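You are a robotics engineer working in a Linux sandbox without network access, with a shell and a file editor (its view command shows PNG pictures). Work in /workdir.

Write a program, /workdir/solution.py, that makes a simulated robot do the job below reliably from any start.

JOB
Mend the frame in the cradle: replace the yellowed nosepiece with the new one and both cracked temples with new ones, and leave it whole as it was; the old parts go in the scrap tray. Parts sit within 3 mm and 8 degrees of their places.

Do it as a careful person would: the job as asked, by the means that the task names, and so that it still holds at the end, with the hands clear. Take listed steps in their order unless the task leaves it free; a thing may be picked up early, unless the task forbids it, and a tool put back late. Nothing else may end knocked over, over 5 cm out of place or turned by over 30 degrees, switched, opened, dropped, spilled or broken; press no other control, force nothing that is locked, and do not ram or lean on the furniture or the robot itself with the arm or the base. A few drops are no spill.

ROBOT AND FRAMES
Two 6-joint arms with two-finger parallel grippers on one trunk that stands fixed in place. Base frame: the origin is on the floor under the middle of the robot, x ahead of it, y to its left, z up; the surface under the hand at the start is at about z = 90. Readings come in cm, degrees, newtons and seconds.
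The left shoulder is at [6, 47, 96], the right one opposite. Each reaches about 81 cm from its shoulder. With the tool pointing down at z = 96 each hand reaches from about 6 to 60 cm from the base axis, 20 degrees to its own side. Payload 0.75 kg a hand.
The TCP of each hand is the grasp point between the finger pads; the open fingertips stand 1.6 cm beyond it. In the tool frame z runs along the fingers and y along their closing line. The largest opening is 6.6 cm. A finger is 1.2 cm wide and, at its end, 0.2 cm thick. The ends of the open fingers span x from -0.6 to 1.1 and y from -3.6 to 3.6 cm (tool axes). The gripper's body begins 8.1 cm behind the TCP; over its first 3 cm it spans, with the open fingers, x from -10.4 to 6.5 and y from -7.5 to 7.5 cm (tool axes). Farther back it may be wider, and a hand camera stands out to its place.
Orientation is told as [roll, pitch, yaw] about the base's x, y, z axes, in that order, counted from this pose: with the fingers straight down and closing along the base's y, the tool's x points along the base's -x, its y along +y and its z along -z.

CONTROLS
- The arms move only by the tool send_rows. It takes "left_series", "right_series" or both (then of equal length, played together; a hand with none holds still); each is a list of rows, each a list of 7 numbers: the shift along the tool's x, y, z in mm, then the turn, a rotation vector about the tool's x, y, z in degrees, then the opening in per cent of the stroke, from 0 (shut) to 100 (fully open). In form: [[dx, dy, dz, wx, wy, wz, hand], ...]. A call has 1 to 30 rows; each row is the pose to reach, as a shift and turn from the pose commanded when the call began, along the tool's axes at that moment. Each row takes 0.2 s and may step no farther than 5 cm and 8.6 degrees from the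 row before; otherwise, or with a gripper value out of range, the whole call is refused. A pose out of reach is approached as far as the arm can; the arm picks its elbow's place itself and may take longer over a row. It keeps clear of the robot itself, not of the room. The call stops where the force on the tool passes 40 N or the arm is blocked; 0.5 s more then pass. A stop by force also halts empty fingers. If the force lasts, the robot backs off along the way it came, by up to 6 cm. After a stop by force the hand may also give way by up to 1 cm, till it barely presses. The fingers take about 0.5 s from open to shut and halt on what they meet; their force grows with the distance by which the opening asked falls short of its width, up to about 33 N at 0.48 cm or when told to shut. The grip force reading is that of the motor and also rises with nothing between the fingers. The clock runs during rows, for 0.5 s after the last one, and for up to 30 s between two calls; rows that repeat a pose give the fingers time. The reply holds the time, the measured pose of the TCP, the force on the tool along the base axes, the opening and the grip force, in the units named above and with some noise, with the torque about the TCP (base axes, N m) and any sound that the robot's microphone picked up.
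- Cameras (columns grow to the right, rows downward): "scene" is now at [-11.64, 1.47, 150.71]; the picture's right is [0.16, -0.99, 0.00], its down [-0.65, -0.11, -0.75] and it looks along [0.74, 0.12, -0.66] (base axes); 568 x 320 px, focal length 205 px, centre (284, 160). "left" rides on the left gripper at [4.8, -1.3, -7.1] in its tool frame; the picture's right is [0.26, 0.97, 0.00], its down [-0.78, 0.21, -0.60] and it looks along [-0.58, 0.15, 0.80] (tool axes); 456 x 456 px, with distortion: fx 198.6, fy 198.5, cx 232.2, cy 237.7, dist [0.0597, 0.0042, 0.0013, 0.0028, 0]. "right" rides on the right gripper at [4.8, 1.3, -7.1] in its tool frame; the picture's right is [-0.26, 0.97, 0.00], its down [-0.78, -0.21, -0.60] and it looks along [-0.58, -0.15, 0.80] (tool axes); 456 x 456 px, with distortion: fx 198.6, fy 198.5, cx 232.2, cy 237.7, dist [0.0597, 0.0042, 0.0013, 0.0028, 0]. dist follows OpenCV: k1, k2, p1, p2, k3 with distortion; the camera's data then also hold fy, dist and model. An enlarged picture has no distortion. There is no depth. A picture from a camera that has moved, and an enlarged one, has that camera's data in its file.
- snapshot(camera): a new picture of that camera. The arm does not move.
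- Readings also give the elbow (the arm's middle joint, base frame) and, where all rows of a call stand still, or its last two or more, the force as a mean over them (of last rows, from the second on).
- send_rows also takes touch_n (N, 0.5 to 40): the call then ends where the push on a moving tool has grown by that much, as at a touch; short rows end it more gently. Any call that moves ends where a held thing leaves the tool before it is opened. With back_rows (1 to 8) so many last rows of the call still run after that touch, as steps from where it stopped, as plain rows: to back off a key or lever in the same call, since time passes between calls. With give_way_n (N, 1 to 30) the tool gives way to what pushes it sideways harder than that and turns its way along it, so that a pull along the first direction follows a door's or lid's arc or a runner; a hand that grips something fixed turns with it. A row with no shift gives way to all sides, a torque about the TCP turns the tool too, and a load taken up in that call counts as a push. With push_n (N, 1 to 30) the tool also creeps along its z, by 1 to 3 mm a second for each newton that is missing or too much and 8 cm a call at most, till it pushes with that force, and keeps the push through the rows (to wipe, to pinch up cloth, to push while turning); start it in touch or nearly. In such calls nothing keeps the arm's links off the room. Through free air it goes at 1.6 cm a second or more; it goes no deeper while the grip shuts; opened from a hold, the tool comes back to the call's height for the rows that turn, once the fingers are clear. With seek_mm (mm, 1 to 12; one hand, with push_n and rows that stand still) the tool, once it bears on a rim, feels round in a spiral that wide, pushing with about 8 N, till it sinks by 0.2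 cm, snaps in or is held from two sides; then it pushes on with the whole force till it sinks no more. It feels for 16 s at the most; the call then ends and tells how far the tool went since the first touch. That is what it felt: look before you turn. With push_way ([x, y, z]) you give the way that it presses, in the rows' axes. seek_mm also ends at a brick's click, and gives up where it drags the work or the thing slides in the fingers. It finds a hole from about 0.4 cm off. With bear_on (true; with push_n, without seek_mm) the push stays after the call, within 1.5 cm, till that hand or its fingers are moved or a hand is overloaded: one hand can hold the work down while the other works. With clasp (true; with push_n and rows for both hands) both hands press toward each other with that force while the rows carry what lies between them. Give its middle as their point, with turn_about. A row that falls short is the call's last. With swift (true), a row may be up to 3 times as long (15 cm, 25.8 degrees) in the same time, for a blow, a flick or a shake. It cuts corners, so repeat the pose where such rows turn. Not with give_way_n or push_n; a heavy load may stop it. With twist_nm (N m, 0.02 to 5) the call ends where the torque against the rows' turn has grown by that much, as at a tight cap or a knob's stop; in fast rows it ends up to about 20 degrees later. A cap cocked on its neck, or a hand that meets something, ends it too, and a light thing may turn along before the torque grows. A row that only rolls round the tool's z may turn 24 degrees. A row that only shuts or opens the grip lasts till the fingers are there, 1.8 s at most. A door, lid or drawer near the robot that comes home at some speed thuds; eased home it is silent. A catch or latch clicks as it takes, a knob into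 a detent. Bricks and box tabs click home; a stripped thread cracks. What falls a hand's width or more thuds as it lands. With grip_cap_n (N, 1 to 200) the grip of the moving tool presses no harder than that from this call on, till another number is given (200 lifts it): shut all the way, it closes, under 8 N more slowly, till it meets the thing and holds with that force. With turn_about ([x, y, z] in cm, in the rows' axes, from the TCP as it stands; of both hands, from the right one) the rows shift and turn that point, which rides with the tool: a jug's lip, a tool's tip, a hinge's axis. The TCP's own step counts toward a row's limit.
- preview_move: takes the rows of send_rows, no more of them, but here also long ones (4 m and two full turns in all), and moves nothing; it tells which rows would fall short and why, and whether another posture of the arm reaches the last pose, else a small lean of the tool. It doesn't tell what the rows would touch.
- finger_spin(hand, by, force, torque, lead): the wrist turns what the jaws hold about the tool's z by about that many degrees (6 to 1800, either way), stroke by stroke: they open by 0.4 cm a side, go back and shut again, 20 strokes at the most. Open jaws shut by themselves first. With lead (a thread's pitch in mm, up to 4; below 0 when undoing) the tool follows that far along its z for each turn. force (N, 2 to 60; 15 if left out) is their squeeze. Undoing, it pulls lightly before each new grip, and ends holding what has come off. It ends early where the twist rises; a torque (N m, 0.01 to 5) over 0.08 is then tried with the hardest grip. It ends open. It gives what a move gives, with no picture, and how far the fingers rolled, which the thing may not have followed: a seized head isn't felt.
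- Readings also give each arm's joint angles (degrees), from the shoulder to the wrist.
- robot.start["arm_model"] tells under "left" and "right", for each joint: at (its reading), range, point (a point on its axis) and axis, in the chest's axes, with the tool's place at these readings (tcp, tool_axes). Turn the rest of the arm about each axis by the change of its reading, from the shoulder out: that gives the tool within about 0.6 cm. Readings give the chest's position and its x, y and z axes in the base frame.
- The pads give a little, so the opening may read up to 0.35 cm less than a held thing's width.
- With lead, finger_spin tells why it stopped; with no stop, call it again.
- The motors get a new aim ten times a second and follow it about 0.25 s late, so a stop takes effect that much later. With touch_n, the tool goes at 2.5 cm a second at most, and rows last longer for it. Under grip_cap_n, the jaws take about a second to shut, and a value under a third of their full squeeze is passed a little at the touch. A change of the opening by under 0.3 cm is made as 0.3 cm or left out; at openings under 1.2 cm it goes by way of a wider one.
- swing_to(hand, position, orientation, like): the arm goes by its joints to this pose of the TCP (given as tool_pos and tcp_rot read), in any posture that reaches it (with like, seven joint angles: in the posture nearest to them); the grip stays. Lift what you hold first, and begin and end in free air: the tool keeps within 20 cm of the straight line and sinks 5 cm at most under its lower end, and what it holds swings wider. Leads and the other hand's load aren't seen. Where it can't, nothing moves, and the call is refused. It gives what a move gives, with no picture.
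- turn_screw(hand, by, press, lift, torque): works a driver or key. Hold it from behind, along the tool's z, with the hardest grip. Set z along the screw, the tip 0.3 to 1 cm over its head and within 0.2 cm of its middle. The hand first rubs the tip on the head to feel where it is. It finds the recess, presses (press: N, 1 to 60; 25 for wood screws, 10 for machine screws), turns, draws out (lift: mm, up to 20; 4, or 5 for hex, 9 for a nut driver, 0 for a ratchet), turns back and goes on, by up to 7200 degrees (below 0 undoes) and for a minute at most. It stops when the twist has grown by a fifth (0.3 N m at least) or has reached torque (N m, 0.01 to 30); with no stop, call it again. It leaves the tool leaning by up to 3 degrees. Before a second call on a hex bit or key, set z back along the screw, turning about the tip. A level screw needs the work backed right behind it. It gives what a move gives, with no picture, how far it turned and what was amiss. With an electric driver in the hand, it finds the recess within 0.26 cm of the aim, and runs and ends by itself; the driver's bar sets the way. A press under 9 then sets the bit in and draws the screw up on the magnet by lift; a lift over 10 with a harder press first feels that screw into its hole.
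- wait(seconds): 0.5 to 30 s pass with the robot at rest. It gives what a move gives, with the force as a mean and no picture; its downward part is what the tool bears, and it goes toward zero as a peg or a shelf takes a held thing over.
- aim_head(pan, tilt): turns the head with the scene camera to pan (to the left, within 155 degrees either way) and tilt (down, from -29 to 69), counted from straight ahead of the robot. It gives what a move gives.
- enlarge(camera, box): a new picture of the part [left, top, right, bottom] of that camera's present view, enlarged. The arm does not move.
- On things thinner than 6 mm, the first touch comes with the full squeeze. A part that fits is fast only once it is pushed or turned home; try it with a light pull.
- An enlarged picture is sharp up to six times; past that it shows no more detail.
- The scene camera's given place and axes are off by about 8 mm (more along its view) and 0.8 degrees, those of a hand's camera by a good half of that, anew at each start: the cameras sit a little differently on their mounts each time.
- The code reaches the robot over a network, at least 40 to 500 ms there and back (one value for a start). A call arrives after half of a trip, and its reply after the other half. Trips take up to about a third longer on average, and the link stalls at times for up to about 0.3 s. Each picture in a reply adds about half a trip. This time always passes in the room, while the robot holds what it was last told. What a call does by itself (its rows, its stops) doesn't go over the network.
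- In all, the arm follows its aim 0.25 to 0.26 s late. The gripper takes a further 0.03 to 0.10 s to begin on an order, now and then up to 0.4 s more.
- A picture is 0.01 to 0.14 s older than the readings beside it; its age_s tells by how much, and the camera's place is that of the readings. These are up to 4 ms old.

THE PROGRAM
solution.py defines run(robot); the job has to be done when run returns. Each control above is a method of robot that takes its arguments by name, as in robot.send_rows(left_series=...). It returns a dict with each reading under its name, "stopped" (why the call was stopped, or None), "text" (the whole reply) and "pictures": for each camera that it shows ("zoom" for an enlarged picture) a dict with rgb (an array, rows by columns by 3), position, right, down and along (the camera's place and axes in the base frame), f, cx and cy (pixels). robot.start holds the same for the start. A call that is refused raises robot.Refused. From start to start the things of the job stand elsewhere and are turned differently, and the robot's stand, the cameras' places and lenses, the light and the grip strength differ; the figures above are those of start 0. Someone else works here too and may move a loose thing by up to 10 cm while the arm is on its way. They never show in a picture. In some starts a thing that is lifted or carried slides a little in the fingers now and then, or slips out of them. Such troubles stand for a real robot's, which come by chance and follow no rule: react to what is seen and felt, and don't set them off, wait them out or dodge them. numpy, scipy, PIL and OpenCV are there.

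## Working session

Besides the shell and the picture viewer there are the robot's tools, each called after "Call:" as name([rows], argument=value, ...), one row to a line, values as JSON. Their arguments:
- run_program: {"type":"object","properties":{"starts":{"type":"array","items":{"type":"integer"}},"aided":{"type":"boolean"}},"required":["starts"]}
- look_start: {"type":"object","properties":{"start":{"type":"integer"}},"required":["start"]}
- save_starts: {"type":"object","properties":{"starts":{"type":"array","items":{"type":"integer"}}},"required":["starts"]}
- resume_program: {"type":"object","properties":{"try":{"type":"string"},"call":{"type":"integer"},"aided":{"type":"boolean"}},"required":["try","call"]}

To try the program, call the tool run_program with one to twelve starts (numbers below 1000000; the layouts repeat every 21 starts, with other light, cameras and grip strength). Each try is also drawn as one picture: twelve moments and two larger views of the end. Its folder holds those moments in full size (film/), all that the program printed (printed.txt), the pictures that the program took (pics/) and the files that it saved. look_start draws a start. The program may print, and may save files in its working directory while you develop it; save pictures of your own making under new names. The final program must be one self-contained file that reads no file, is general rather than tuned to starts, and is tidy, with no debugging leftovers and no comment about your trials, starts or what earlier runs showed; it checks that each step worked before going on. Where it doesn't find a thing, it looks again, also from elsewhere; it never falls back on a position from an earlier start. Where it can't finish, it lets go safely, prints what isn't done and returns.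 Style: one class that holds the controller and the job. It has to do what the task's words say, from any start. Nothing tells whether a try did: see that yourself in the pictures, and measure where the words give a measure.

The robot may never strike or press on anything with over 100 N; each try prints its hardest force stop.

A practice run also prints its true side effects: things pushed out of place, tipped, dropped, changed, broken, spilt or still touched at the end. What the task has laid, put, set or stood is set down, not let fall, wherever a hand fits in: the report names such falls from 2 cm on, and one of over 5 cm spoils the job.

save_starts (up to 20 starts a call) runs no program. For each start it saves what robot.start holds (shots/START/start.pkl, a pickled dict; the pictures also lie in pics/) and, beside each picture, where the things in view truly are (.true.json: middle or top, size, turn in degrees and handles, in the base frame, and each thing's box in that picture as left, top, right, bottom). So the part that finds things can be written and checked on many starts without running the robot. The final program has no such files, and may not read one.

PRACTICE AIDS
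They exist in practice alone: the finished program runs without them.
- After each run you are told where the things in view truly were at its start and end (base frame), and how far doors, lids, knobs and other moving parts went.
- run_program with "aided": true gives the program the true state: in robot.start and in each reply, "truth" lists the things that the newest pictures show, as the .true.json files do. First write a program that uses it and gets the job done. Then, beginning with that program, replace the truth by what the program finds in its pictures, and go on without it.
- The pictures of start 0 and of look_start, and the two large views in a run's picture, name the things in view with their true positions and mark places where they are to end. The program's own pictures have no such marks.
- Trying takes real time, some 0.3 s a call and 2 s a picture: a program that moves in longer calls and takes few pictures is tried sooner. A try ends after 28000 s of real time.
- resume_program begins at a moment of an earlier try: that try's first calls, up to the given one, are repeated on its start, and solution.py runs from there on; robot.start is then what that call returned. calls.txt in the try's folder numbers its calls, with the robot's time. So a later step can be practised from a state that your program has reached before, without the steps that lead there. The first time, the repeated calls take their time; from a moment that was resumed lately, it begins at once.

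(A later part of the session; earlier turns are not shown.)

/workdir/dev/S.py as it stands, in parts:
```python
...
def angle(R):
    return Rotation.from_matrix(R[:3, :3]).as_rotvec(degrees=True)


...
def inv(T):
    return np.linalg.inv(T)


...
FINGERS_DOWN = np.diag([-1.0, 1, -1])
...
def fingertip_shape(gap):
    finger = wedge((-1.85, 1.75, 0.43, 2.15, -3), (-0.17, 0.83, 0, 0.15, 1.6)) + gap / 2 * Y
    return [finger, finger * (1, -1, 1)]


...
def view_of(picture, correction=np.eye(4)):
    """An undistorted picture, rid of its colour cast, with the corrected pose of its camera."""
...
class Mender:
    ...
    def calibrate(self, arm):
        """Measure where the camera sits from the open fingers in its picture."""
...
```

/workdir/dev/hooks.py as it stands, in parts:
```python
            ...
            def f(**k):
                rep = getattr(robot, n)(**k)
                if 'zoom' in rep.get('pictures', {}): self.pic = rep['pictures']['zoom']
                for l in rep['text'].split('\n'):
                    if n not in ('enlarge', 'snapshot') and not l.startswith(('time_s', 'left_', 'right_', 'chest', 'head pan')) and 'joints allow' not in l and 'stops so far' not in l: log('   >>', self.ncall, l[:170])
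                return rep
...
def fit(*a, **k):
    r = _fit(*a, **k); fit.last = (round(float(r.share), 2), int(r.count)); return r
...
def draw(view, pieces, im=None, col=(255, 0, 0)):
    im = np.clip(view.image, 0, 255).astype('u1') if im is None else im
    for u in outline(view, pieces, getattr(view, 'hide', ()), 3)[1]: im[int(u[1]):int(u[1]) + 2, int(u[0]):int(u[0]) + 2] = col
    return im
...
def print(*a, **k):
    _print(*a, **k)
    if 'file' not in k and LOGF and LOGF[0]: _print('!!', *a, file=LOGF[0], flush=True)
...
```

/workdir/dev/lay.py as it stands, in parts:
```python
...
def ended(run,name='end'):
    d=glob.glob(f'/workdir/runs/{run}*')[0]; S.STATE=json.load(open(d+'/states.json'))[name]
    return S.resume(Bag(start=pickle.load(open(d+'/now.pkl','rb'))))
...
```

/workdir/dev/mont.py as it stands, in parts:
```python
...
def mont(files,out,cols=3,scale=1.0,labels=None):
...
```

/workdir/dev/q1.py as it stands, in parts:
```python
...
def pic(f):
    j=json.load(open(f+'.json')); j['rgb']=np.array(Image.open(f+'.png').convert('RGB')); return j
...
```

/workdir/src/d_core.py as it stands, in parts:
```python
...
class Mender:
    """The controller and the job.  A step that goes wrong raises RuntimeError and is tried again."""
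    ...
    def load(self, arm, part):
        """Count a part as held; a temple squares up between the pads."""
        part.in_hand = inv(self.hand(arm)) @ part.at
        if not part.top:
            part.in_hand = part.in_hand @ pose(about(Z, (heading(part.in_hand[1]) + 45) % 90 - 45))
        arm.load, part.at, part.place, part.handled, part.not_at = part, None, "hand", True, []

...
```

```bash
cd /workdir; grep -h "calibrate" runs/042*/log.txt; grep -v "bear " runs/042_start122/log.txt | head -42 | cut -c1-150; grep -h "locate.*left" runs/042_start122/log.txt | cut -c1-80 | head -30
```

```text
  calibrate left (0.89, 143) [ 0.09 -0.17 -0.1 ] [ 0.08  0.05 -0.13]
  calibrate right (0.99, 145) [-0.12 -0.12  0.24] [-0.13  0.07  0.23]
  calibrate left (0.89, 137) [0.23 0.1  0.02] [ 0.07  0.09 -0.02]
  calibrate right (0.95, 149) [ 0.28 -0.05 -0.31] [ 0.04  0.15 -0.09]
  calibrate left (0.92, 156) [ 0.09 -0.4   0.17] [ 0.06  0.08 -0.04]
  calibrate right (0.94, 137) [ 0.39 -0.12  0.13] [0.   0.12 0.01]
  calibrate left (0.88, 130) [-0.1   0.13  0.41] [ 0.11  0.1  -0.23]
  calibrate right (0.98, 153) [ 0.24 -0.15 -0.41] [-0.1   0.1   0.22]
  calibrate left (0.88, 137) [-0.12  0.13  0.44] [ 0.12  0.21 -0.32]
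  calibrate right (0.98, 152) [ 0.29 -0.11 -0.33] [-0.13  0.22  0.31]
  calibrate left (0.95, 148) [-0.17  0.07  0.39] [ 0.09  0.31 -0.4 ]
  calibrate right (0.97, 151) [ 0.25 -0.1  -0.36] [-0.13  0.32  0.37]
  calibrate left (0.96, 146) [-0.17  0.08  0.44] [ 0.04  0.4  -0.43]
  calibrate right (0.95, 147) [ 0.25 -0.11 -0.33] [-0.1   0.42  0.37]
  calibrate left (0.89, 157) [ 0.17 -0.18 -0.97] [ 0.15  0.09 -0.21]
  calibrate right (0.95, 147) [-0.27  0.1   0.29] [ 0.1   0.07 -0.19]
  calibrate left (0.86, 131) [ 0.17  0.41 -0.3 ] [-0.09  0.08  0.05]
  calibrate right (0.95, 163) [-0.07  0.52 -0.26] [-0.1   0.16  0.11]
  calibrate left (0.94, 144) [ 0.35  0.21 -0.17] [-0.12  0.    0.13]
  calibrate right (1.0, 159) [ 0.39  0.05 -0.38] [ 0.18  0.08 -0.15]
  calibrate left (0.99, 155) [ 0.51  0.2  -0.34] [0.01 0.11 0.02]
  calibrate right (0.99, 145) [-0.35 -0.11  0.21] [0.02 0.11 0.17]
  calibrate left (0.94, 153) [-0.01  0.03 -0.44] [0.01 0.08 0.18]
  calibrate right (0.98, 156) [ 0.53  0.07 -0.25] [0.03 0.01 0.01]
  calibrate left (0.88, 150) [ 1.09 -0.56 -0.59] [ 0.11  0.13 -0.07]
  calibrate right (0.96, 152) [-0.11  0.14  0.08] [ 0.11  0.09 -0.24]
  calibrate left (0.88, 150) [ 1.09 -0.56 -0.59] [ 0.11  0.13 -0.07]
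  calibrate right (0.96, 152) [-0.11  0.14  0.08] [ 0.11  0.09 -0.24]
  travel 3 left (26.0 38.0 116.4 | -45 10 0)
  travel 4 right (26.0 -38.0 116.4 | 45 10 -0)
  note 9 frame True 0.70 196 (39.58 14.44 90.00 | yaw -1 lean 0)
  note 11 spares board True 0.92 141 (37.31 -7.13 90.00 | yaw 1 lean 0)
  note 13 scrap tray True 0.72 137 (39.22 32.23 90.00 | yaw 1 lean 0)
  note 16 new nosepiece True 0.85 41 (46.01 5.07 90.51 | yaw 17 lean 20)
  clutter [(64, -90, 100, 90), (53, 31, 55, 37), (52, -11, 74, 14), (61, 17, 67, 25), (58, -6, 72, -6), (52, 42, 65, 63), (46, -28, 69, -13)]
  travel 18 left (23.2 17.9 99.8 | -15 60 0)
  locate 19 left True (0.83, 204) [-0.46  0.53 -0.04]
  travel 20 left (26.0 38.0 116.4 | -45 10 0)
  travel 21 right (23.2 11.0 99.8 | 15 60 -0)
  locate 23 right True (0.77, 204) [-1.43  1.45  0.29]
  travel 24 right (26.0 -38.0 116.4 | 45 10 -0)
MARK survey25 call 25 t 39.3 cpu 3
PULL cracked left temple left (40.4 20.2 95.7 | -91 62 -0) hold (41.1 14.3 93.4 | 22 54 -104) lever 1.9 gap 2.1 score 1.2
  travel 27 left (36.5 25.5 98.5 | -91 62 -0)
  locate 28 left True (0.87, 240) [-0.53  0.41 -0.63]
  travel 29 left (26.0 38.0 116.4 | -45 10 0)
  travel 31 right (36.6 12.4 99.4 | 22 54 -104)
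  locate 33 right True (0.85, 257) [ 0.12 -0.25  0.19]
  travel 34 right (41.1 14.3 95.7 | 22 54 -104)
   >> 39 stopped in row 4 (right hand): the force on the tool changed by as much as was asked; the commanded pose now lies on the row's line, as far a
   >> 40 stopped in row 2 (right hand): the force on the tool changed by as much as was asked; the commanded pose now lies on the row's line, as far a
  touch 40 [-0.03  0.09  0.29]
  travel 42 left (40.5 23.3 97.3 | -91 62 -0)
  locate 43 left True (0.71, 330) [-0.04 -0.17 -0.05]
  trim 48 [0.08] -> [ 0.06 -0.01  0.13]
  gripped 49 0.83 [0.01 0.   0.11]
   >> 54 heard: pop
  lift off 60 False iou 0.62
  travel 61 right (41.1 14.4 96.0 | 23 54 -104)
  touch 67 [0.   0.09 0.1 ]
  lift off 71 True iou 0.46
MARK pull71 call 71 t 107.9 cpu 7
  travel 72 right (26.0 -38.0 116.4 | 45 10 -0)
  travel 74 left (42.2 30.8 97.0 | -14 28 -180)
  note 75 scrap tray True 0.68 110 (39.45 32.66 90.00 | yaw 0 lean 0)
  let go 79 cracked left temple tray (45.49 29.86 91.49 | yaw -104 lean 90) low 91.27
MARK discard80 call 80 t 131.4 cpu 8
  travel 81 left (26.0 38.0 116.4 | -45 10 0)
  locate 19 left True (0.83, 204) [-0.46  0.53 -0.04]
  locate 28 left True (0.87, 240) [-0.53  0.41 -0.63]
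  locate 43 left True (0.71, 330) [-0.04 -0.17 -0.05]
  locate 86 left True (0.95, 319) [0.26 0.31 0.04]
  locate 98 left False (0.96, 73) [0. 0. 0.]
  locate 126 left True (0.94, 353) [ 0.58 -0.43 -0.48]
  locate 137 left True (0.86, 304) [ 0.07  0.04 -0.04]
  locate 226 left True (0.9, 364) [-0.06  0.16  0.26]
  locate 230 left True (0.91, 430) [ 0.02  0.08 -0.06]
  locate 235 left True (0.92, 399) [0.06 0.   0.04]
  locate 240 left True (0.82, 276) [ 0.07 -0.01 -0.03]
  locate 244 left True (0.82, 270) [ 0.01  0.01 -0.01]
  locate 253 left True (0.85, 252) [0.   0.02 0.02]
  locate 265 left True (0.91, 303) [-0.28  0.03 -0.4 ]
  locate 356 left False (0.0, 0) [0. 0. 0.]
  locate 358 left False (0.0, 0) [0. 0. 0.]
  locate 360 left False (0.0, 0) [0. 0. 0.]
  locate 362 left False (0.0, 0) [0. 0. 0.]
```

```bash
cd /workdir; cat dev/lo.py dev/mont.py dev/q1.py; grep -c . runs/042_start122/calls.txt; python3 - <<'E'
import re
n=0
for l in open('/workdir/runs/042_start122/calls.txt'):
    w=l.split()
    if w[-1] in('enlarge','snapshot'):
        n+=1
        if 275<int(w[0])<362: print(w[0],n,end=' | ')
E
ls runs/042_start122/pics | grep png | sed -n '1,8p;$p'
```

```text
from fake import *
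def setup(run,mark,f,name,opening=2.2):
    m=ended(run,mark); p=pic(glob.glob(f'/workdir/runs/{run}*')[0]+'/pics/'+f+'_zoom'); a=getattr(m,name)
    T=view_of(p).T@inv(a.camera)
    m.now[name+'_tool_pos']=T[:3,3]; m.now[name+'_tcp_rot']=Rotation.from_matrix(T[:3,:3]@FINGERS_DOWN).as_euler('xyz',degrees=True); m.now[name+'_finger_gap']=opening
    m.enlarge=lambda *k:p
    return m,a
if __name__=='__main__':
    ims=[]; last=[]
    def fit2(pieces,T,views,*a,**k):
        r=S._fit(pieces,T,views,*a,**k); last[:]=[r,views[0],list(views[0].hide),views[0].T]; return r
    S.fit=fit2; fit2.last=0
    for f in sys.argv[4:]:
        m,a=setup(sys.argv[1],sys.argv[2],f,sys.argv[3]); m.locate(a); r,v,v.hide,v.T=last
        im=draw(v,placed(r.T,m.frame.shape),None,(255,255,0)); v.hide=[]; ims.append(draw(v,placed(r.T,[b for b,_ in CRADLE_RIDGES]),im)); print(r.share,r.count)
    im=np.concatenate([np.concatenate(ims[i:i+2],1) for i in range(0,len(ims),2)]); Image.fromarray(im).resize((int(im.shape[1]*1.3),int(im.shape[0]*1.3)),Image.LANCZOS).save('/tmp/m.png')
import sys
from PIL import Image, ImageDraw
def mont(files,out,cols=3,scale=1.0,labels=None):
    ims=[Image.open(f).convert('RGB') if isinstance(f,str) else f for f in files]
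    ims=[i.resize((int(i.width*scale),int(i.height*scale)),Image.LANCZOS) for i in ims]
    w=max(i.width for i in ims);h=max(i.height for i in ims)
    rows=(len(ims)+cols-1)//cols
    M=Image.new('RGB',(w*cols,h*rows))
    for k,i in enumerate(ims):
        M.paste(i,((k%cols)*w,(k//cols)*h))
        l=labels[k] if labels else (files[k] if isinstance(files[k],str) else '')
        ImageDraw.Draw(M).text(((k%cols)*w+3,(k//cols)*h+3),l[-40:],fill=(255,255,0))
    M.save(out)
if __name__=='__main__':
    mont(sys.argv[4:],sys.argv[1],int(sys.argv[2]),float(sys.argv[3]))
from lay import *
def pic(f):
    j=json.load(open(f+'.json')); j['rgb']=np.array(Image.open(f+'.png').convert('RGB')); return j
if __name__=='__main__':
    ims=[]
    for f in ('runs/026_start2/pics/008_zoom','runs/026_start8/pics/008_zoom'):
        p=pic('/workdir/'+f); v=view_of(p); print({k:x for k,x in p.items() if k!='rgb'})
        size=area(np.concatenate(spectacle_frame().shape)); print(size)
        for q in patches(v,'blue'): print(q.mean(0), area(q)/size)
        ims+=[Image.fromarray(p['rgb']),Image.fromarray((mask(v,'blue')*255).astype('u1')).convert('RGB')]
    from mont import mont; mont(ims,'/tmp/m.png',2,1.3)
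551
278 79 | 279 80 | 282 81 | 284 82 | 296 83 | 298 84 | 301 85 | 304 86 | 307 87 | 310 88 | 317 89 | 319 90 | 322 91 | 325 92 | 327 93 | 340 94 | 342 95 | 344 96 | 356 97 | 358 98 | 360 99 | 000_left.png
000_right.png
000_scene.png
001_zoom.png
002_zoom.png
007_scene.png
008_zoom.png
009_zoom.png
601_zoom.png
```

```bash
cd /workdir/dev; cat > cal.py <<'E'
from fake import *
def calib(d,name,show=None):
    d=glob.glob(f'/workdir/runs/{d}*')[0]; now=pickle.load(open(d+'/now.pkl','rb'))
    m=Mender(Bag(start={**now,'pictures':{k:pic(d+'/pics/000_'+k) for k in ('left','right','scene')}})); a=getattr(m,name)
    p=pic(d+'/pics/00%d_zoom'%(1+(name=='right'))); T=view_of(p).T@inv(a.camera)
    m.now[name+'_tool_pos']=T[:3,3]; m.now[name+'_tcp_rot']=Rotation.from_matrix(T[:3,:3]@FINGERS_DOWN).as_euler('xyz',degrees=True); m.now[name+'_finger_gap']=6.6
    m.enlarge=lambda *k:p; m.calibrate(a); v=view_of(p); v.T=a.mount@a.camera
    return m,a,v,p
if __name__=='__main__':
    ims=[]
    for s in sys.argv[1:]:
        d,n=s.split(':'); m,a,v,p=calib(d,n); print(s,a.mount[:3,3],angle(a.mount),S.fit.last,p['f'],m.lenses[n]['f'])
        ims.append(Image.fromarray(draw(v,fingertip_shape(6.6))))
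    from mont import mont; mont(ims,'/tmp/m.png',2,1.4,sys.argv[1:])
E
python3 cal.py 042_start122:left 042_start122:right 042_start111:left 042_start121:left
```

```text
  calibrate left (0.88, 150) [ 1.02 -0.54 -0.48] [ 0.14  0.13 -0.1 ]
042_start122:left [ 1.02 -0.54 -0.48] [ 0.14  0.13 -0.1 ] (0.88, 150) 417.6 198.6
  calibrate right (0.96, 152) [-0.02  0.1   0.08] [ 0.1   0.09 -0.23]
042_start122:right [-0.02  0.1   0.08] [ 0.1   0.09 -0.23] (0.96, 152) 417.6 198.6
  calibrate left (0.89, 157) [ 0.21 -0.09 -1.01] [ 0.18  0.09 -0.28]
042_start111:left [ 0.21 -0.09 -1.01] [ 0.18  0.09 -0.28] (0.89, 157) 417.6 198.6
  calibrate left (0.95, 156) [ 0.01  0.04 -0.45] [0.03 0.08 0.15]
042_start121:left [ 0.01  0.04 -0.45] [0.03 0.08 0.15] (0.95, 156) 417.6 198.6
```

View /tmp/m.png

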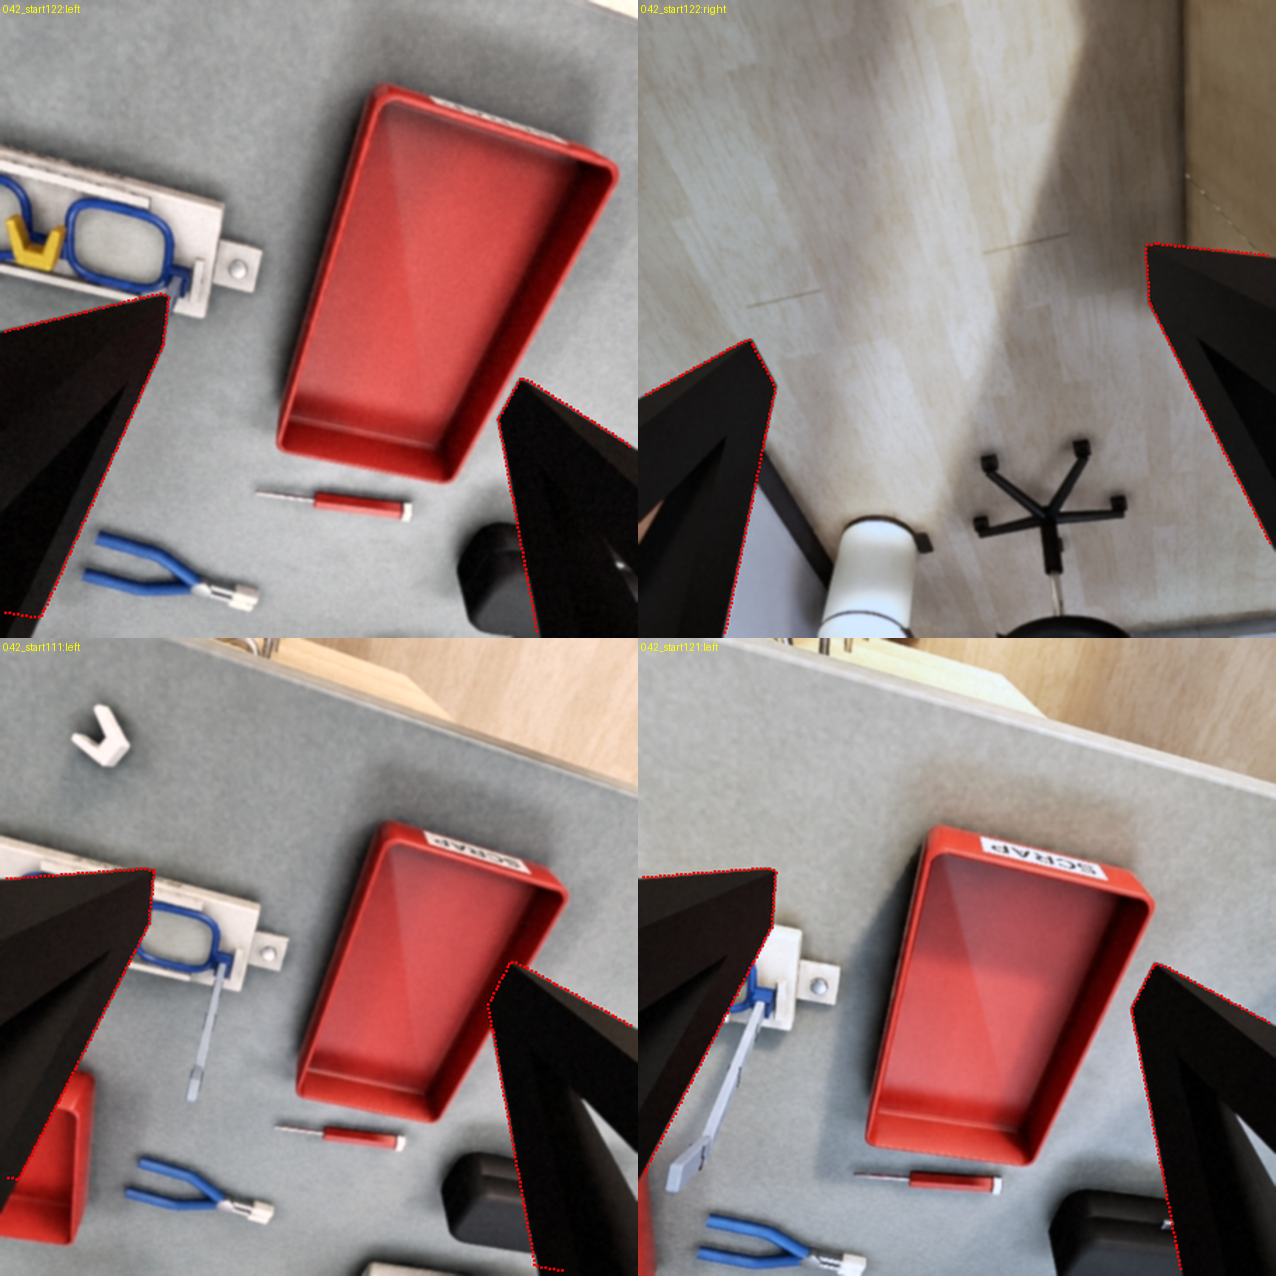

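```bash
cd /workdir/dev; cat > pc.py <<'E'
import sys,glob
def picture(run,call):
    d=glob.glob(f'/workdir/runs/{run}*')[0]; fs=sorted(f[:-4] for f in glob.glob(d+'/pics/*.png') if '/000_' not in f)
    calls=[int(l.split()[0]) for l in open(d+'/calls.txt') if l.split()[-1] in('enlarge','snapshot')]
    assert len(calls)==len(fs),(len(calls),len(fs))
    return fs[calls.index(call)]
if __name__=='__main__':
    from mont import mont
    cs=sys.argv[4:]; mont([picture(sys.argv[1],int(c))+'.png' for c in cs],'/tmp/m.png',int(sys.argv[2]),float(sys.argv[3]),cs)
E
python3 pc.py 042_start122 3 0.95 282 284 301 344 356 358 193 195 199
```

```text
(no output)
```

View /tmp/m.png

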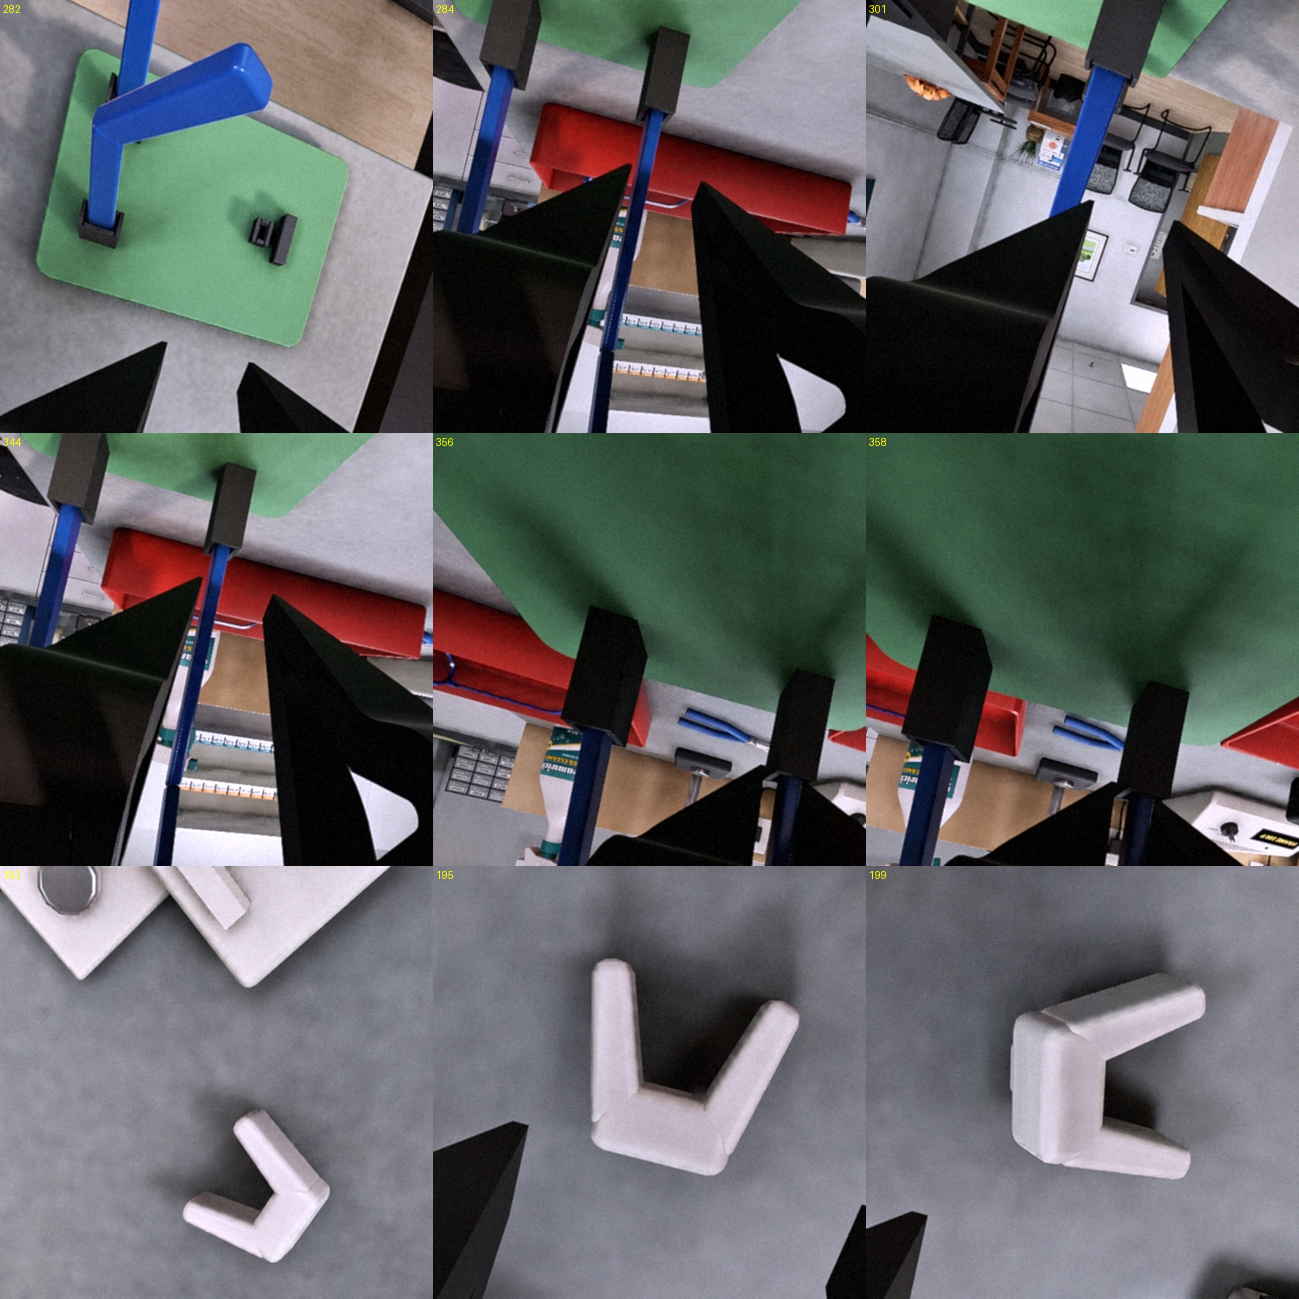

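```bash
cd /workdir; awk '/MARK press/,/note 3[5-9][0-9]/' runs/042_start105/log.txt | grep -v "^ *travel\|locate" | cut -c1-150 | head -90
```

```text
MARK press227 call 227 t 397.6 cpu 35
  shows 229 new nosepiece True area 0.40
FETCH new left temple right 222 (42.5 -16.4 95.6 | -13 54 -0) spot None score 2.2
FETCH new right temple right 220 (41.3 -21.0 95.5 | -13 46 -0) spot None score 2.2
FETCH new right temple right 648 (41.2 -21.0 98.9 | -13 30 -0) spot None score 1.3
FETCH new left temple right 222 (42.5 -16.4 95.6 | -13 54 -0) spot None score 2.2
  note 230 spares board True 0.95 149 (36.92 -17.52 90.00 | yaw -13 lean 0)
FETCH new left temple right 222 (42.5 -16.4 95.6 | -13 54 0) spot None score 2.2
  note 233 spares board True 0.83 139 (36.81 -14.38 89.54 | yaw -12 lean 1)
FETCH new left temple right 222 (42.4 -13.1 95.1 | -12 53 0) spot None score 2.2
  note 236 new left temple True 0.59 127 (41.87 -13.65 91.08 | yaw -12 lean 1)
  trim 245 [0.19 0.15 0.16 0.13 0.03] -> [-0.07  0.01 -0.01]
  gripped 246 0.32 [-0.06 -0.    0.01]
MARK pick247 call 247 t 431.3 cpu 36
  sight 256 True 0.91 368 w0.03 before [ 0.32 -0.02  2.32] now [0.28 0.25 2.11] [ 0.1  1.8 -0.4]
  sight 261 True 0.96 383 w0.02 before [-0.08  0.14  1.54] now [-0.05  0.11  1.5 ] [0.1 0.3 0.2]
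  sight 266 True 0.93 371 w0.02 before [0.05 0.15 0.94] now [0.06 0.18 0.94] [ 0.2 -0.1  0. ]
  trim 267 [0.04] -> [0.04 0.09 1.27]
  sight 272 True 0.76 301 w0.08 before [ 0.09 -0.13 -0.46] now [ 0.02 -0.01 -0.39] [-1.2 -0.1  0. ]
  enter 272 True
    bear 273 right -3 [0.04 0.05 0.12] [2.2, 12.0, 5.1]
   >> 274 heard: snap
    bear 274 right -6 [0.   0.06 0.03] [3.0, 9.8, 9.2]
    bear 275 right -3 [-0.03 -0.07  0.03] [-1.4, -2.8, 2.4]
  let go 276 new left temple seat (42.23 5.00 92.54 | yaw 0 lean 0) low 91.93
MARK insert277 call 277 t 458.5 cpu 39
  shows 283 new left temple True area 2.96
  note 285 spares board True 0.89 143 (36.78 -17.69 90.00 | yaw -14 lean 0)
FETCH new right temple right 220 (41.1 -21.3 95.5 | -14 46 -0) spot None score 2.2
  note 287 spares board True 0.91 167 (37.96 -14.39 90.09 | yaw -13 lean 1)
FETCH new right temple right 220 (42.3 -18.0 95.6 | -13 46 1) spot None score 2.2
  note 290 new right temple True 0.62 139 (41.89 -17.84 91.79 | yaw -13 lean 2)
  trim 294 [0.15 0.03] -> [ 0.01  0.01 -0.06]
  gripped 295 0.31 [ 0.04 -0.02 -0.04]
MARK pick296 call 296 t 503.3 cpu 40
  sight 305 True 0.90 393 w0.05 before [0.16 0.23 2.6 ] now [-0.3   0.28  2.54] [-0.1  0.4 -0.2]
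  sight 310 True 0.89 370 w0.04 before [-0.2   0.18  1.71] now [-0.17  0.2   1.74] [-0.2  0.3  0.1]
  sight 315 True 0.93 364 w0.03 before [-0.06 -0.06  0.59] now [-0.04 -0.06  0.57] [ 1.2 -0.1  0.1]
  trim 321 [0.17 0.17 0.12 0.15 0.14 0.03] -> [0.04 0.02 0.84]
  sight 326 True 0.79 295 w0.08 before [ 0.09 -0.21 -0.39] now [-0.   -0.01 -0.34] [0.1 0.  0.4]
  enter 326 True
    bear 327 right -3 [-0.02 -0.    0.21] [0.3, -0.2, 1.8]
    bear 328 right -6 [-0.13 -0.11 -0.04] [-0.5, -1.8, 4.7]
    bear 329 right -9 [-0.11 -0.2  -0.16] [-1.4, -2.5, 7.3]
    bear 330 right -12 [-0.14 -0.22 -0.31] [0.0, -1.0, 10.3]
    bear 331 right -15 [-0.13 -0.27 -0.35] [-0.3, -1.9, 14.7]
    bear 332 right -18 [-0.07 -0.34 -0.38] [-0.7, -5.6, 15.4]
    bear 333 right -21 [-0.06 -0.35 -0.4 ] [-1.1, -0.9, 21.8]
    bear 334 right -24 [-0.05 -0.39 -0.42] [-3.2, -5.0, 22.9]
    bear 335 right -27 [-0.04 -0.44 -0.44] [-3.1, -5.6, 26.3]
    bear 336 right -30 [-0.06 -0.51 -0.47] [-3.4, -6.0, 30.1]
    bear 337 right -3 [0.03 0.14 0.2 ] [2.2, 4.4, 5.8]
!! the new right temple didn't snap home
    bear 338 left 0 [-0.12 -0.   -0.02] [-0.3, -0.5, -1.7]
    bear 340 right 0 [-0.02 -0.03  0.1 ] [0.0, 0.2, 0.2]
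  sight 352 True 0.85 363 w0.03 before [0.06 0.05 2.5 ] now [-0.01  0.16  2.31] [-0.2  0.7 -0.2]
  sight 357 True 0.92 369 w0.03 before [0.03 0.   1.85] now [0.06 0.04 1.85] [ 0.4 -0.   0. ]
  sight 362 True 0.93 346 w0.03 before [0.13 0.14 0.47] now [0.18 0.15 0.47] [ 0.2 -0.4  0.3]
  trim 370 [0.23 0.06 0.1  0.09 0.08 0.07 0.16 0.01] -> [0.02 0.03 0.64]
  sight 375 True 0.77 274 w0.05 before [-0.04  0.03 -0.48] now [-0.04  0.03 -0.43] [-0.1  1.1 -0.2]
  enter 375 True
    bear 376 right -3 [ 0.1  -0.09 -0.09] [3.0, 4.6, 3.2]
    bear 377 right -6 [ 0.12 -0.19 -0.29] [2.4, 4.8, 6.3]
    bear 378 right -9 [ 0.06 -0.27 -0.4 ] [1.0, 0.2, 6.5]
    bear 379 right -12 [ 0.04 -0.31 -0.44] [0.8, -1.8, 11.4]
    bear 380 right -15 [ 0.07 -0.34 -0.45] [-1.6, -3.4, 14.8]
    bear 381 right -18 [ 0.05 -0.42 -0.51] [0.2, -3.1, 15.1]
    bear 382 right -21 [ 0.05 -0.47 -0.53] [-0.2, -4.6, 19.5]
    bear 383 right -24 [ 0.06 -0.55 -0.55] [-2.0, -6.9, 22.9]
    bear 384 right -27 [ 0.07 -0.64 -0.65] [-1.2, -4.6, 26.8]
    bear 385 right -30 [ 0.1  -0.7  -0.69] [-1.3, -2.9, 30.3]
    bear 386 right -3 [0.   0.07 0.15] [1.2, 4.2, 5.3]
!! the new right temple didn't snap home
    bear 387 left 0 [-0.13  0.03 -0.04] [-3.1, 2.6, -2.3]
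    bear 389 right 0 [0.06 0.05 0.19] [1.3, 2.7, 3.1]
  sight 401 True 0.89 386 w0.02 before [ 0.35 -0.1   2.53] now [0.14 0.18 2.37] [-0.6  0.7 -0.2]
  sight 406 True 0.92 364 w0.07 before [-0.09  0.16  1.71] now [-0.04  0.12  1.65] [0.4 0.6 0.5]
  sight 411 True 0.90 334 w0.05 before [0.15 0.07 0.63] now [0.21 0.17 0.73] [-0.7 -0.6  0.1]
  trim 413 [0.2  0.06] -> [0.07 0.02 0.86]
  sight 418 True 0.87 312 w0.11 before [-0.06 -0.19 -0.3 ] now [ 0.01  0.03 -0.22] [-0.2 -0.5 -0.9]
  enter 418 True
    bear 419 right -3 [-0.21  0.06 -0.12] [2.7, 6.5, 1.4]
    bear 420 right -6 [-0.2   0.02 -0.24] [1.1, 1.2, 4.9]
    bear 421 right -9 [-0.25 -0.05 -0.38] [2.1, 2.0, 5.3]
    bear 422 right -12 [-0.32 -0.21 -0.61] [1.3, 2.9, 9.5]
    bear 423 right -15 [-0.31 -0.29 -0.67] [-0.5, -3.3, 9.6]
    bear 424 right -18 [-0.32 -0.35 -0.7 ] [0.6, 1.3, 15.2]
    bear 425 right -21 [-0.31 -0.44 -0.76] [-2.1, -2.2, 17.8]
    bear 426 right -24 [-0.25 -0.6  -0.88] [0.6, -1.0, 20.6]
    bear 427 right -3 [-0.05  0.02  0.12] [2.2, 4.3, 2.4]
```

View /workdir/runs/042_start105/film.png

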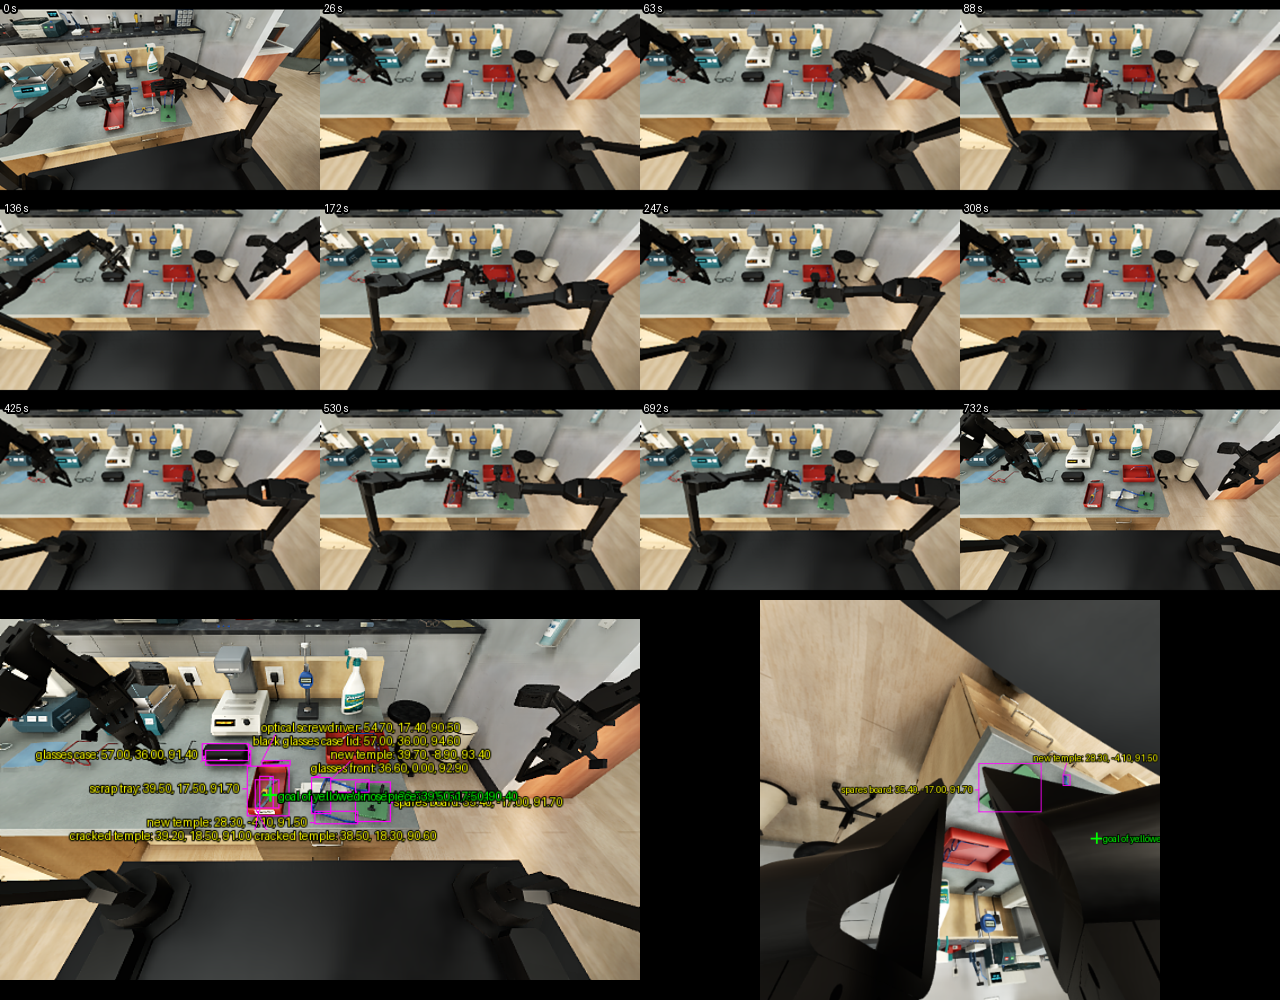

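```bash
cd /workdir; awk '/bear 427/,0' runs/042_start105/log.txt | grep -v "^ *travel" | cut -c1-150 | head -60; grep "locate.*right" runs/042_start105/log.txt | head -22 | cut -c1-80;  cd dev; python3 - <<'E'
from fake import *
for r in ('042_start105','042_start122','042_start121','042_start113'):
  st=json.load(open(glob.glob(f'/workdir/runs/{r}*')[0]+'/states.json'))
  for k in list(st)[::3]:
    m=ended(r,k); print(r[-3:],k.ljust(11),*[f'{a.error} {a.shoulder-a.believed.shoulder}' for a in m.arms])
E
python3 mont.py /tmp/m.png 2 0.72 ../runs/042_start105/sight{272,326,375,418}.jpg
```

```text
    bear 427 right -3 [-0.05  0.02  0.12] [2.2, 4.3, 2.4]
!! the new right temple didn't snap home
    bear 428 left 0 [-0.09  0.02 -0.02] [-2.7, 1.5, -0.4]
    bear 430 right 0 [-0.01 -0.02  0.21] [2.0, -0.8, -0.1]
  locate 435 right True (0.93, 376) [0.16 0.46 0.19]
  locate 439 left True (0.79, 284) [ 0.16  0.54 -0.23]
  locate 441 right True (0.94, 164) [ 0.06  0.31 -0.21]
  sight 442 True 0.81 364 w0.04 before [-0.08  0.01  2.41] now [0.19 0.15 1.82] [-0.9 -0.1  0.1]
  locate 444 left True (0.82, 313) [-0.    0.19  0.13]
  locate 446 right True (0.96, 184) [ 0.03  0.02 -0.03]
  sight 447 True 0.75 311 w0.03 before [-0.02  0.08  1.64] now [0.02 0.09 1.63] [-0.3 -0.1  0.5]
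  locate 449 left True (0.84, 318) [-0.03  0.03  0.05]
  locate 451 right True (0.98, 368) [ 0.11  0.01 -0.04]
  sight 452 True 0.92 363 w0.03 before [-0.12  0.02  0.68] now [-0.06 -0.03  0.7 ] [1.  0.1 0.1]
  trim 455 [0.21 0.13 0.01] -> [0.03 0.07 1.17]
  locate 457 left False (0.21, 85) [0. 0. 0.]
  locate 458 left True (0.89, 261) [ 0.01  0.86 -0.06]
  locate 460 right False (0.21, 76) [0. 0. 0.]
  locate 461 right True (0.95, 339) [0.08 0.47 0.14]
  sight 462 True 0.88 322 w0.08 before [-0.06  0.1  -0.7 ] now [-0.09  0.43 -0.01] [-12.6  -0.5   1.4]
  enter 463 False
  locate 465 left True (0.85, 342) [ 0.03 -0.23  0.03]
  locate 467 right True (0.95, 420) [-0.01  0.07 -0.11]
  sight 468 True 0.91 384 w0.04 before [-0.04  0.14  0.61] now [0.01 0.3  0.03] [10.2  0.5 -0.7]
  trim 470 [0.18 0.04] -> [0.03 0.06 0.39]
  locate 472 left False (0.47, 166) [0. 0. 0.]
  locate 473 left True (0.86, 253) [-0.25  0.18 -0.1 ]
  locate 475 right True (0.94, 384) [0.14 0.12 0.01]
  sight 476 True 0.84 326 w0.05 before [ 0.04  0.05 -0.47] now [-0.01  0.05 -0.28] [ 5.2  0.2 -0.5]
  enter 476 True
    bear 477 right -3 [-0.05 -0.52 -0.3 ] [-3.1, -7.3, -0.5]
    bear 478 right -6 [-0.12 -0.57 -0.63] [-2.9, -6.3, 1.0]
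    bear 479 right -9 [-0.16 -0.67 -0.99] [-0.4, -4.5, 3.2]
    bear 480 right -3 [ 0.   -0.   -0.01] [1.1, 2.4, 3.4]
!! the new right temple didn't snap home
    bear 481 left 0 [-0.09  0.01 -0.06] [-3.0, 2.1, -0.9]
    bear 483 right 0 [0.04 0.01 0.07] [1.3, 1.7, 1.7]
  let go 490 new right temple bench (33.40 5.06 92.01 | yaw 80 lean 91) low 91.45
!! Not done: the new right temple isn't fitted.
MARK end call 493 t 732.3 cpu 54
  locate 21 right True (0.85, 252) [ 2.33 -2.09 -0.74]
  locate 30 right True (0.88, 355) [-0.1   0.25 -0.16]
  locate 73 right True (0.66, 261) [0.32 0.12 0.29]
  locate 116 right True (0.71, 283) [ 0.01 -0.07 -0.01]
  locate 174 right True (0.79, 368) [ 0.26 -0.07 -0.25]
  locate 179 right True (0.86, 387) [-0.07  0.02  0.02]
  locate 184 right True (0.92, 305) [-0.01 -0.02 -0.02]
  locate 189 right True (0.94, 277) [-0.01 -0.01  0.02]
  locate 203 right True (0.9, 274) [ 0.06 -0.1  -0.09]
  locate 212 right True (0.8, 285) [-0.08  1.94 -0.05]
  locate 249 right True (0.89, 390) [0.58 0.12 1.05]
  locate 255 right True (0.73, 266) [-0.06  0.2  -0.17]
  locate 260 right True (0.85, 398) [-0.03  0.    0.03]
  locate 265 right True (0.82, 408) [0.02 0.04 0.03]
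  locate 271 right True (0.88, 440) [-0.07  0.08  0.02]
  locate 298 right True (0.89, 368) [-0.02 -0.45 -0.62]
  locate 304 right True (0.87, 151) [-0.09  0.06 -0.22]
  locate 309 right True (0.87, 185) [-0.04  0.05 -0.01]
  locate 314 right True (0.9, 342) [ 0.04 -0.01 -0.02]
  locate 325 right True (0.91, 408) [-0.04  0.12  0.01]
  locate 345 right True (0.9, 360) [0.05 0.16 0.17]
  locate 351 right True (0.9, 150) [-0.08  0.15 -0.19]
105 survey22    [ 1.06  0.07 -0.17 -1.61 -0.74 -0.83] [ 0.7  -0.2  -0.03] [-2.43 -0.19  0.14  3.04  0.83  0.58] [ 0.92 -0.58  0.01]
105 pull98      [ 0.69 -0.09 -0.1  -1.91 -0.38 -0.19] [ 1.05 -0.25  0.07] [-1.24 -0.09 -0.33  4.27  2.09  0.65] [ 2.06 -0.56  0.12]
105 discard157  [ 0.7   0.   -0.29 -1.77 -0.46 -0.55] [ 1.03 -0.26  0.05] [-1.17 -0.07 -0.25  4.25  2.23  0.68] [ 2.12 -0.58  0.18]
105 press227    [ 0.83  0.27 -0.71 -2.05 -0.18 -0.74] [ 0.95 -0.36  0.03] [-0.4   2.53 -3.36  6.02  0.34  0.79] [ 2.39 -0.97  0.49]
105 pick296     [ 2.57  0.73 -1.21 -0.34  0.27 -1.58] [-0.3   0.32  0.76] [-0.71  2.25 -4.11  4.35  0.68  0.8 ] [ 2.15 -0.36  0.25]
122 survey25    [-0.24 -0.38 -0.07 -0.97 -0.4   0.01] [-0.15  0.58  0.05] [ 1.22  0.31 -0.09 -1.82 -0.8  -0.05] [-0.4   0.67 -0.02]
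122 pull111     [-1.18 -1.22  0.8   1.94 -0.92  2.95] [ 0.4   0.94 -0.03] [ 1.04  3.16 -4.14 -6.47  2.82  0.94] [-0.88  1.02 -1.08]
122 discard184  [-1.44 -0.61  0.41  2.21 -2.49  2.76] [ 0.53  1.14 -0.29] [-3.24  1.47 -2.82 -6.8  -0.92  0.58] [-4.96  2.28 -1.48]
122 press276    [-1.84 -1.4   0.42  3.5  -2.9   1.62] [ 0.19  1.36 -0.91] [-2.76  1.53 -1.28 -7.81 -2.32  0.66] [-4.82  2.9  -1.52]
121 survey23    [ 0.2   0.6   0.11  2.04  0.83 -0.29] [-0.06 -0.65 -0.06] [ 0.38  0.45  0.64 -4.09  0.8   0.28] [-0.27 -0.54 -0.06]
121 pull100     [0.34 0.17 0.03 1.01 1.47 0.29] [-0.15 -1.11 -0.09] [ 1.39  0.27  0.05 -3.37  1.44  0.14] [ 0.65 -0.81 -0.21]
121 discard155  [ 0.3   0.19 -0.15  1.25  1.3  -0.24] [-0.21 -1.18 -0.07] [ 1.19  0.13 -0.08 -3.59  1.29  0.08] [ 0.44 -0.78 -0.35]
121 press221    [ 0.39  0.48 -0.53  1.39  1.41 -0.08] [-0.34 -1.18 -0.04] [ 2.14  0.29 -0.37 -3.08  1.54  0.37] [ 1.49 -1.09 -0.07]
121 pick288     [ 0.24  0.72 -1.    1.13  1.96 -0.24] [-0.07 -1.04 -0.02] [ 2.32  0.73 -0.47 -3.65  1.97  0.73] [ 1.38 -1.09 -0.13]
113 survey30    [-0.32  0.29  0.43 -0.37  1.94  2.21] [-0.31 -0.11  0.09] [ 1.42 -0.01  0.24 -1.71 -0.51 -0.15] [-0.56 -0.61 -0.02]
113 pull107     [ 0.99 -0.45  0.82 -0.93  1.34  3.4 ] [-0.98 -0.78  0.07] [ 1.59 -0.01  0.55 -2.2  -0.77  0.22] [-0.48 -0.75 -0.03]
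113 discard167  [ 1.03 -0.37  0.69 -0.77  1.44  3.29] [-0.99 -0.82  0.1 ] [ 2.04  0.16  0.43 -2.16 -0.1   0.27] [-0.1 -0.8  0.3]
113 press232    [ 1.06 -0.14  0.75 -0.73  1.57  2.78] [-1.05 -0.97  0.28] [ 2.09  0.22  0.44 -1.85 -0.53  0.3 ] [ 0.06 -0.89  0.28]
113 pick303     [ 1.21 -0.21  0.65 -1.02  1.47  3.29] [-1.1  -0.92  0.08] [ 1.96  0.41  0.22 -2.18 -0.24  0.69] [-0.06 -0.95  0.33]
```

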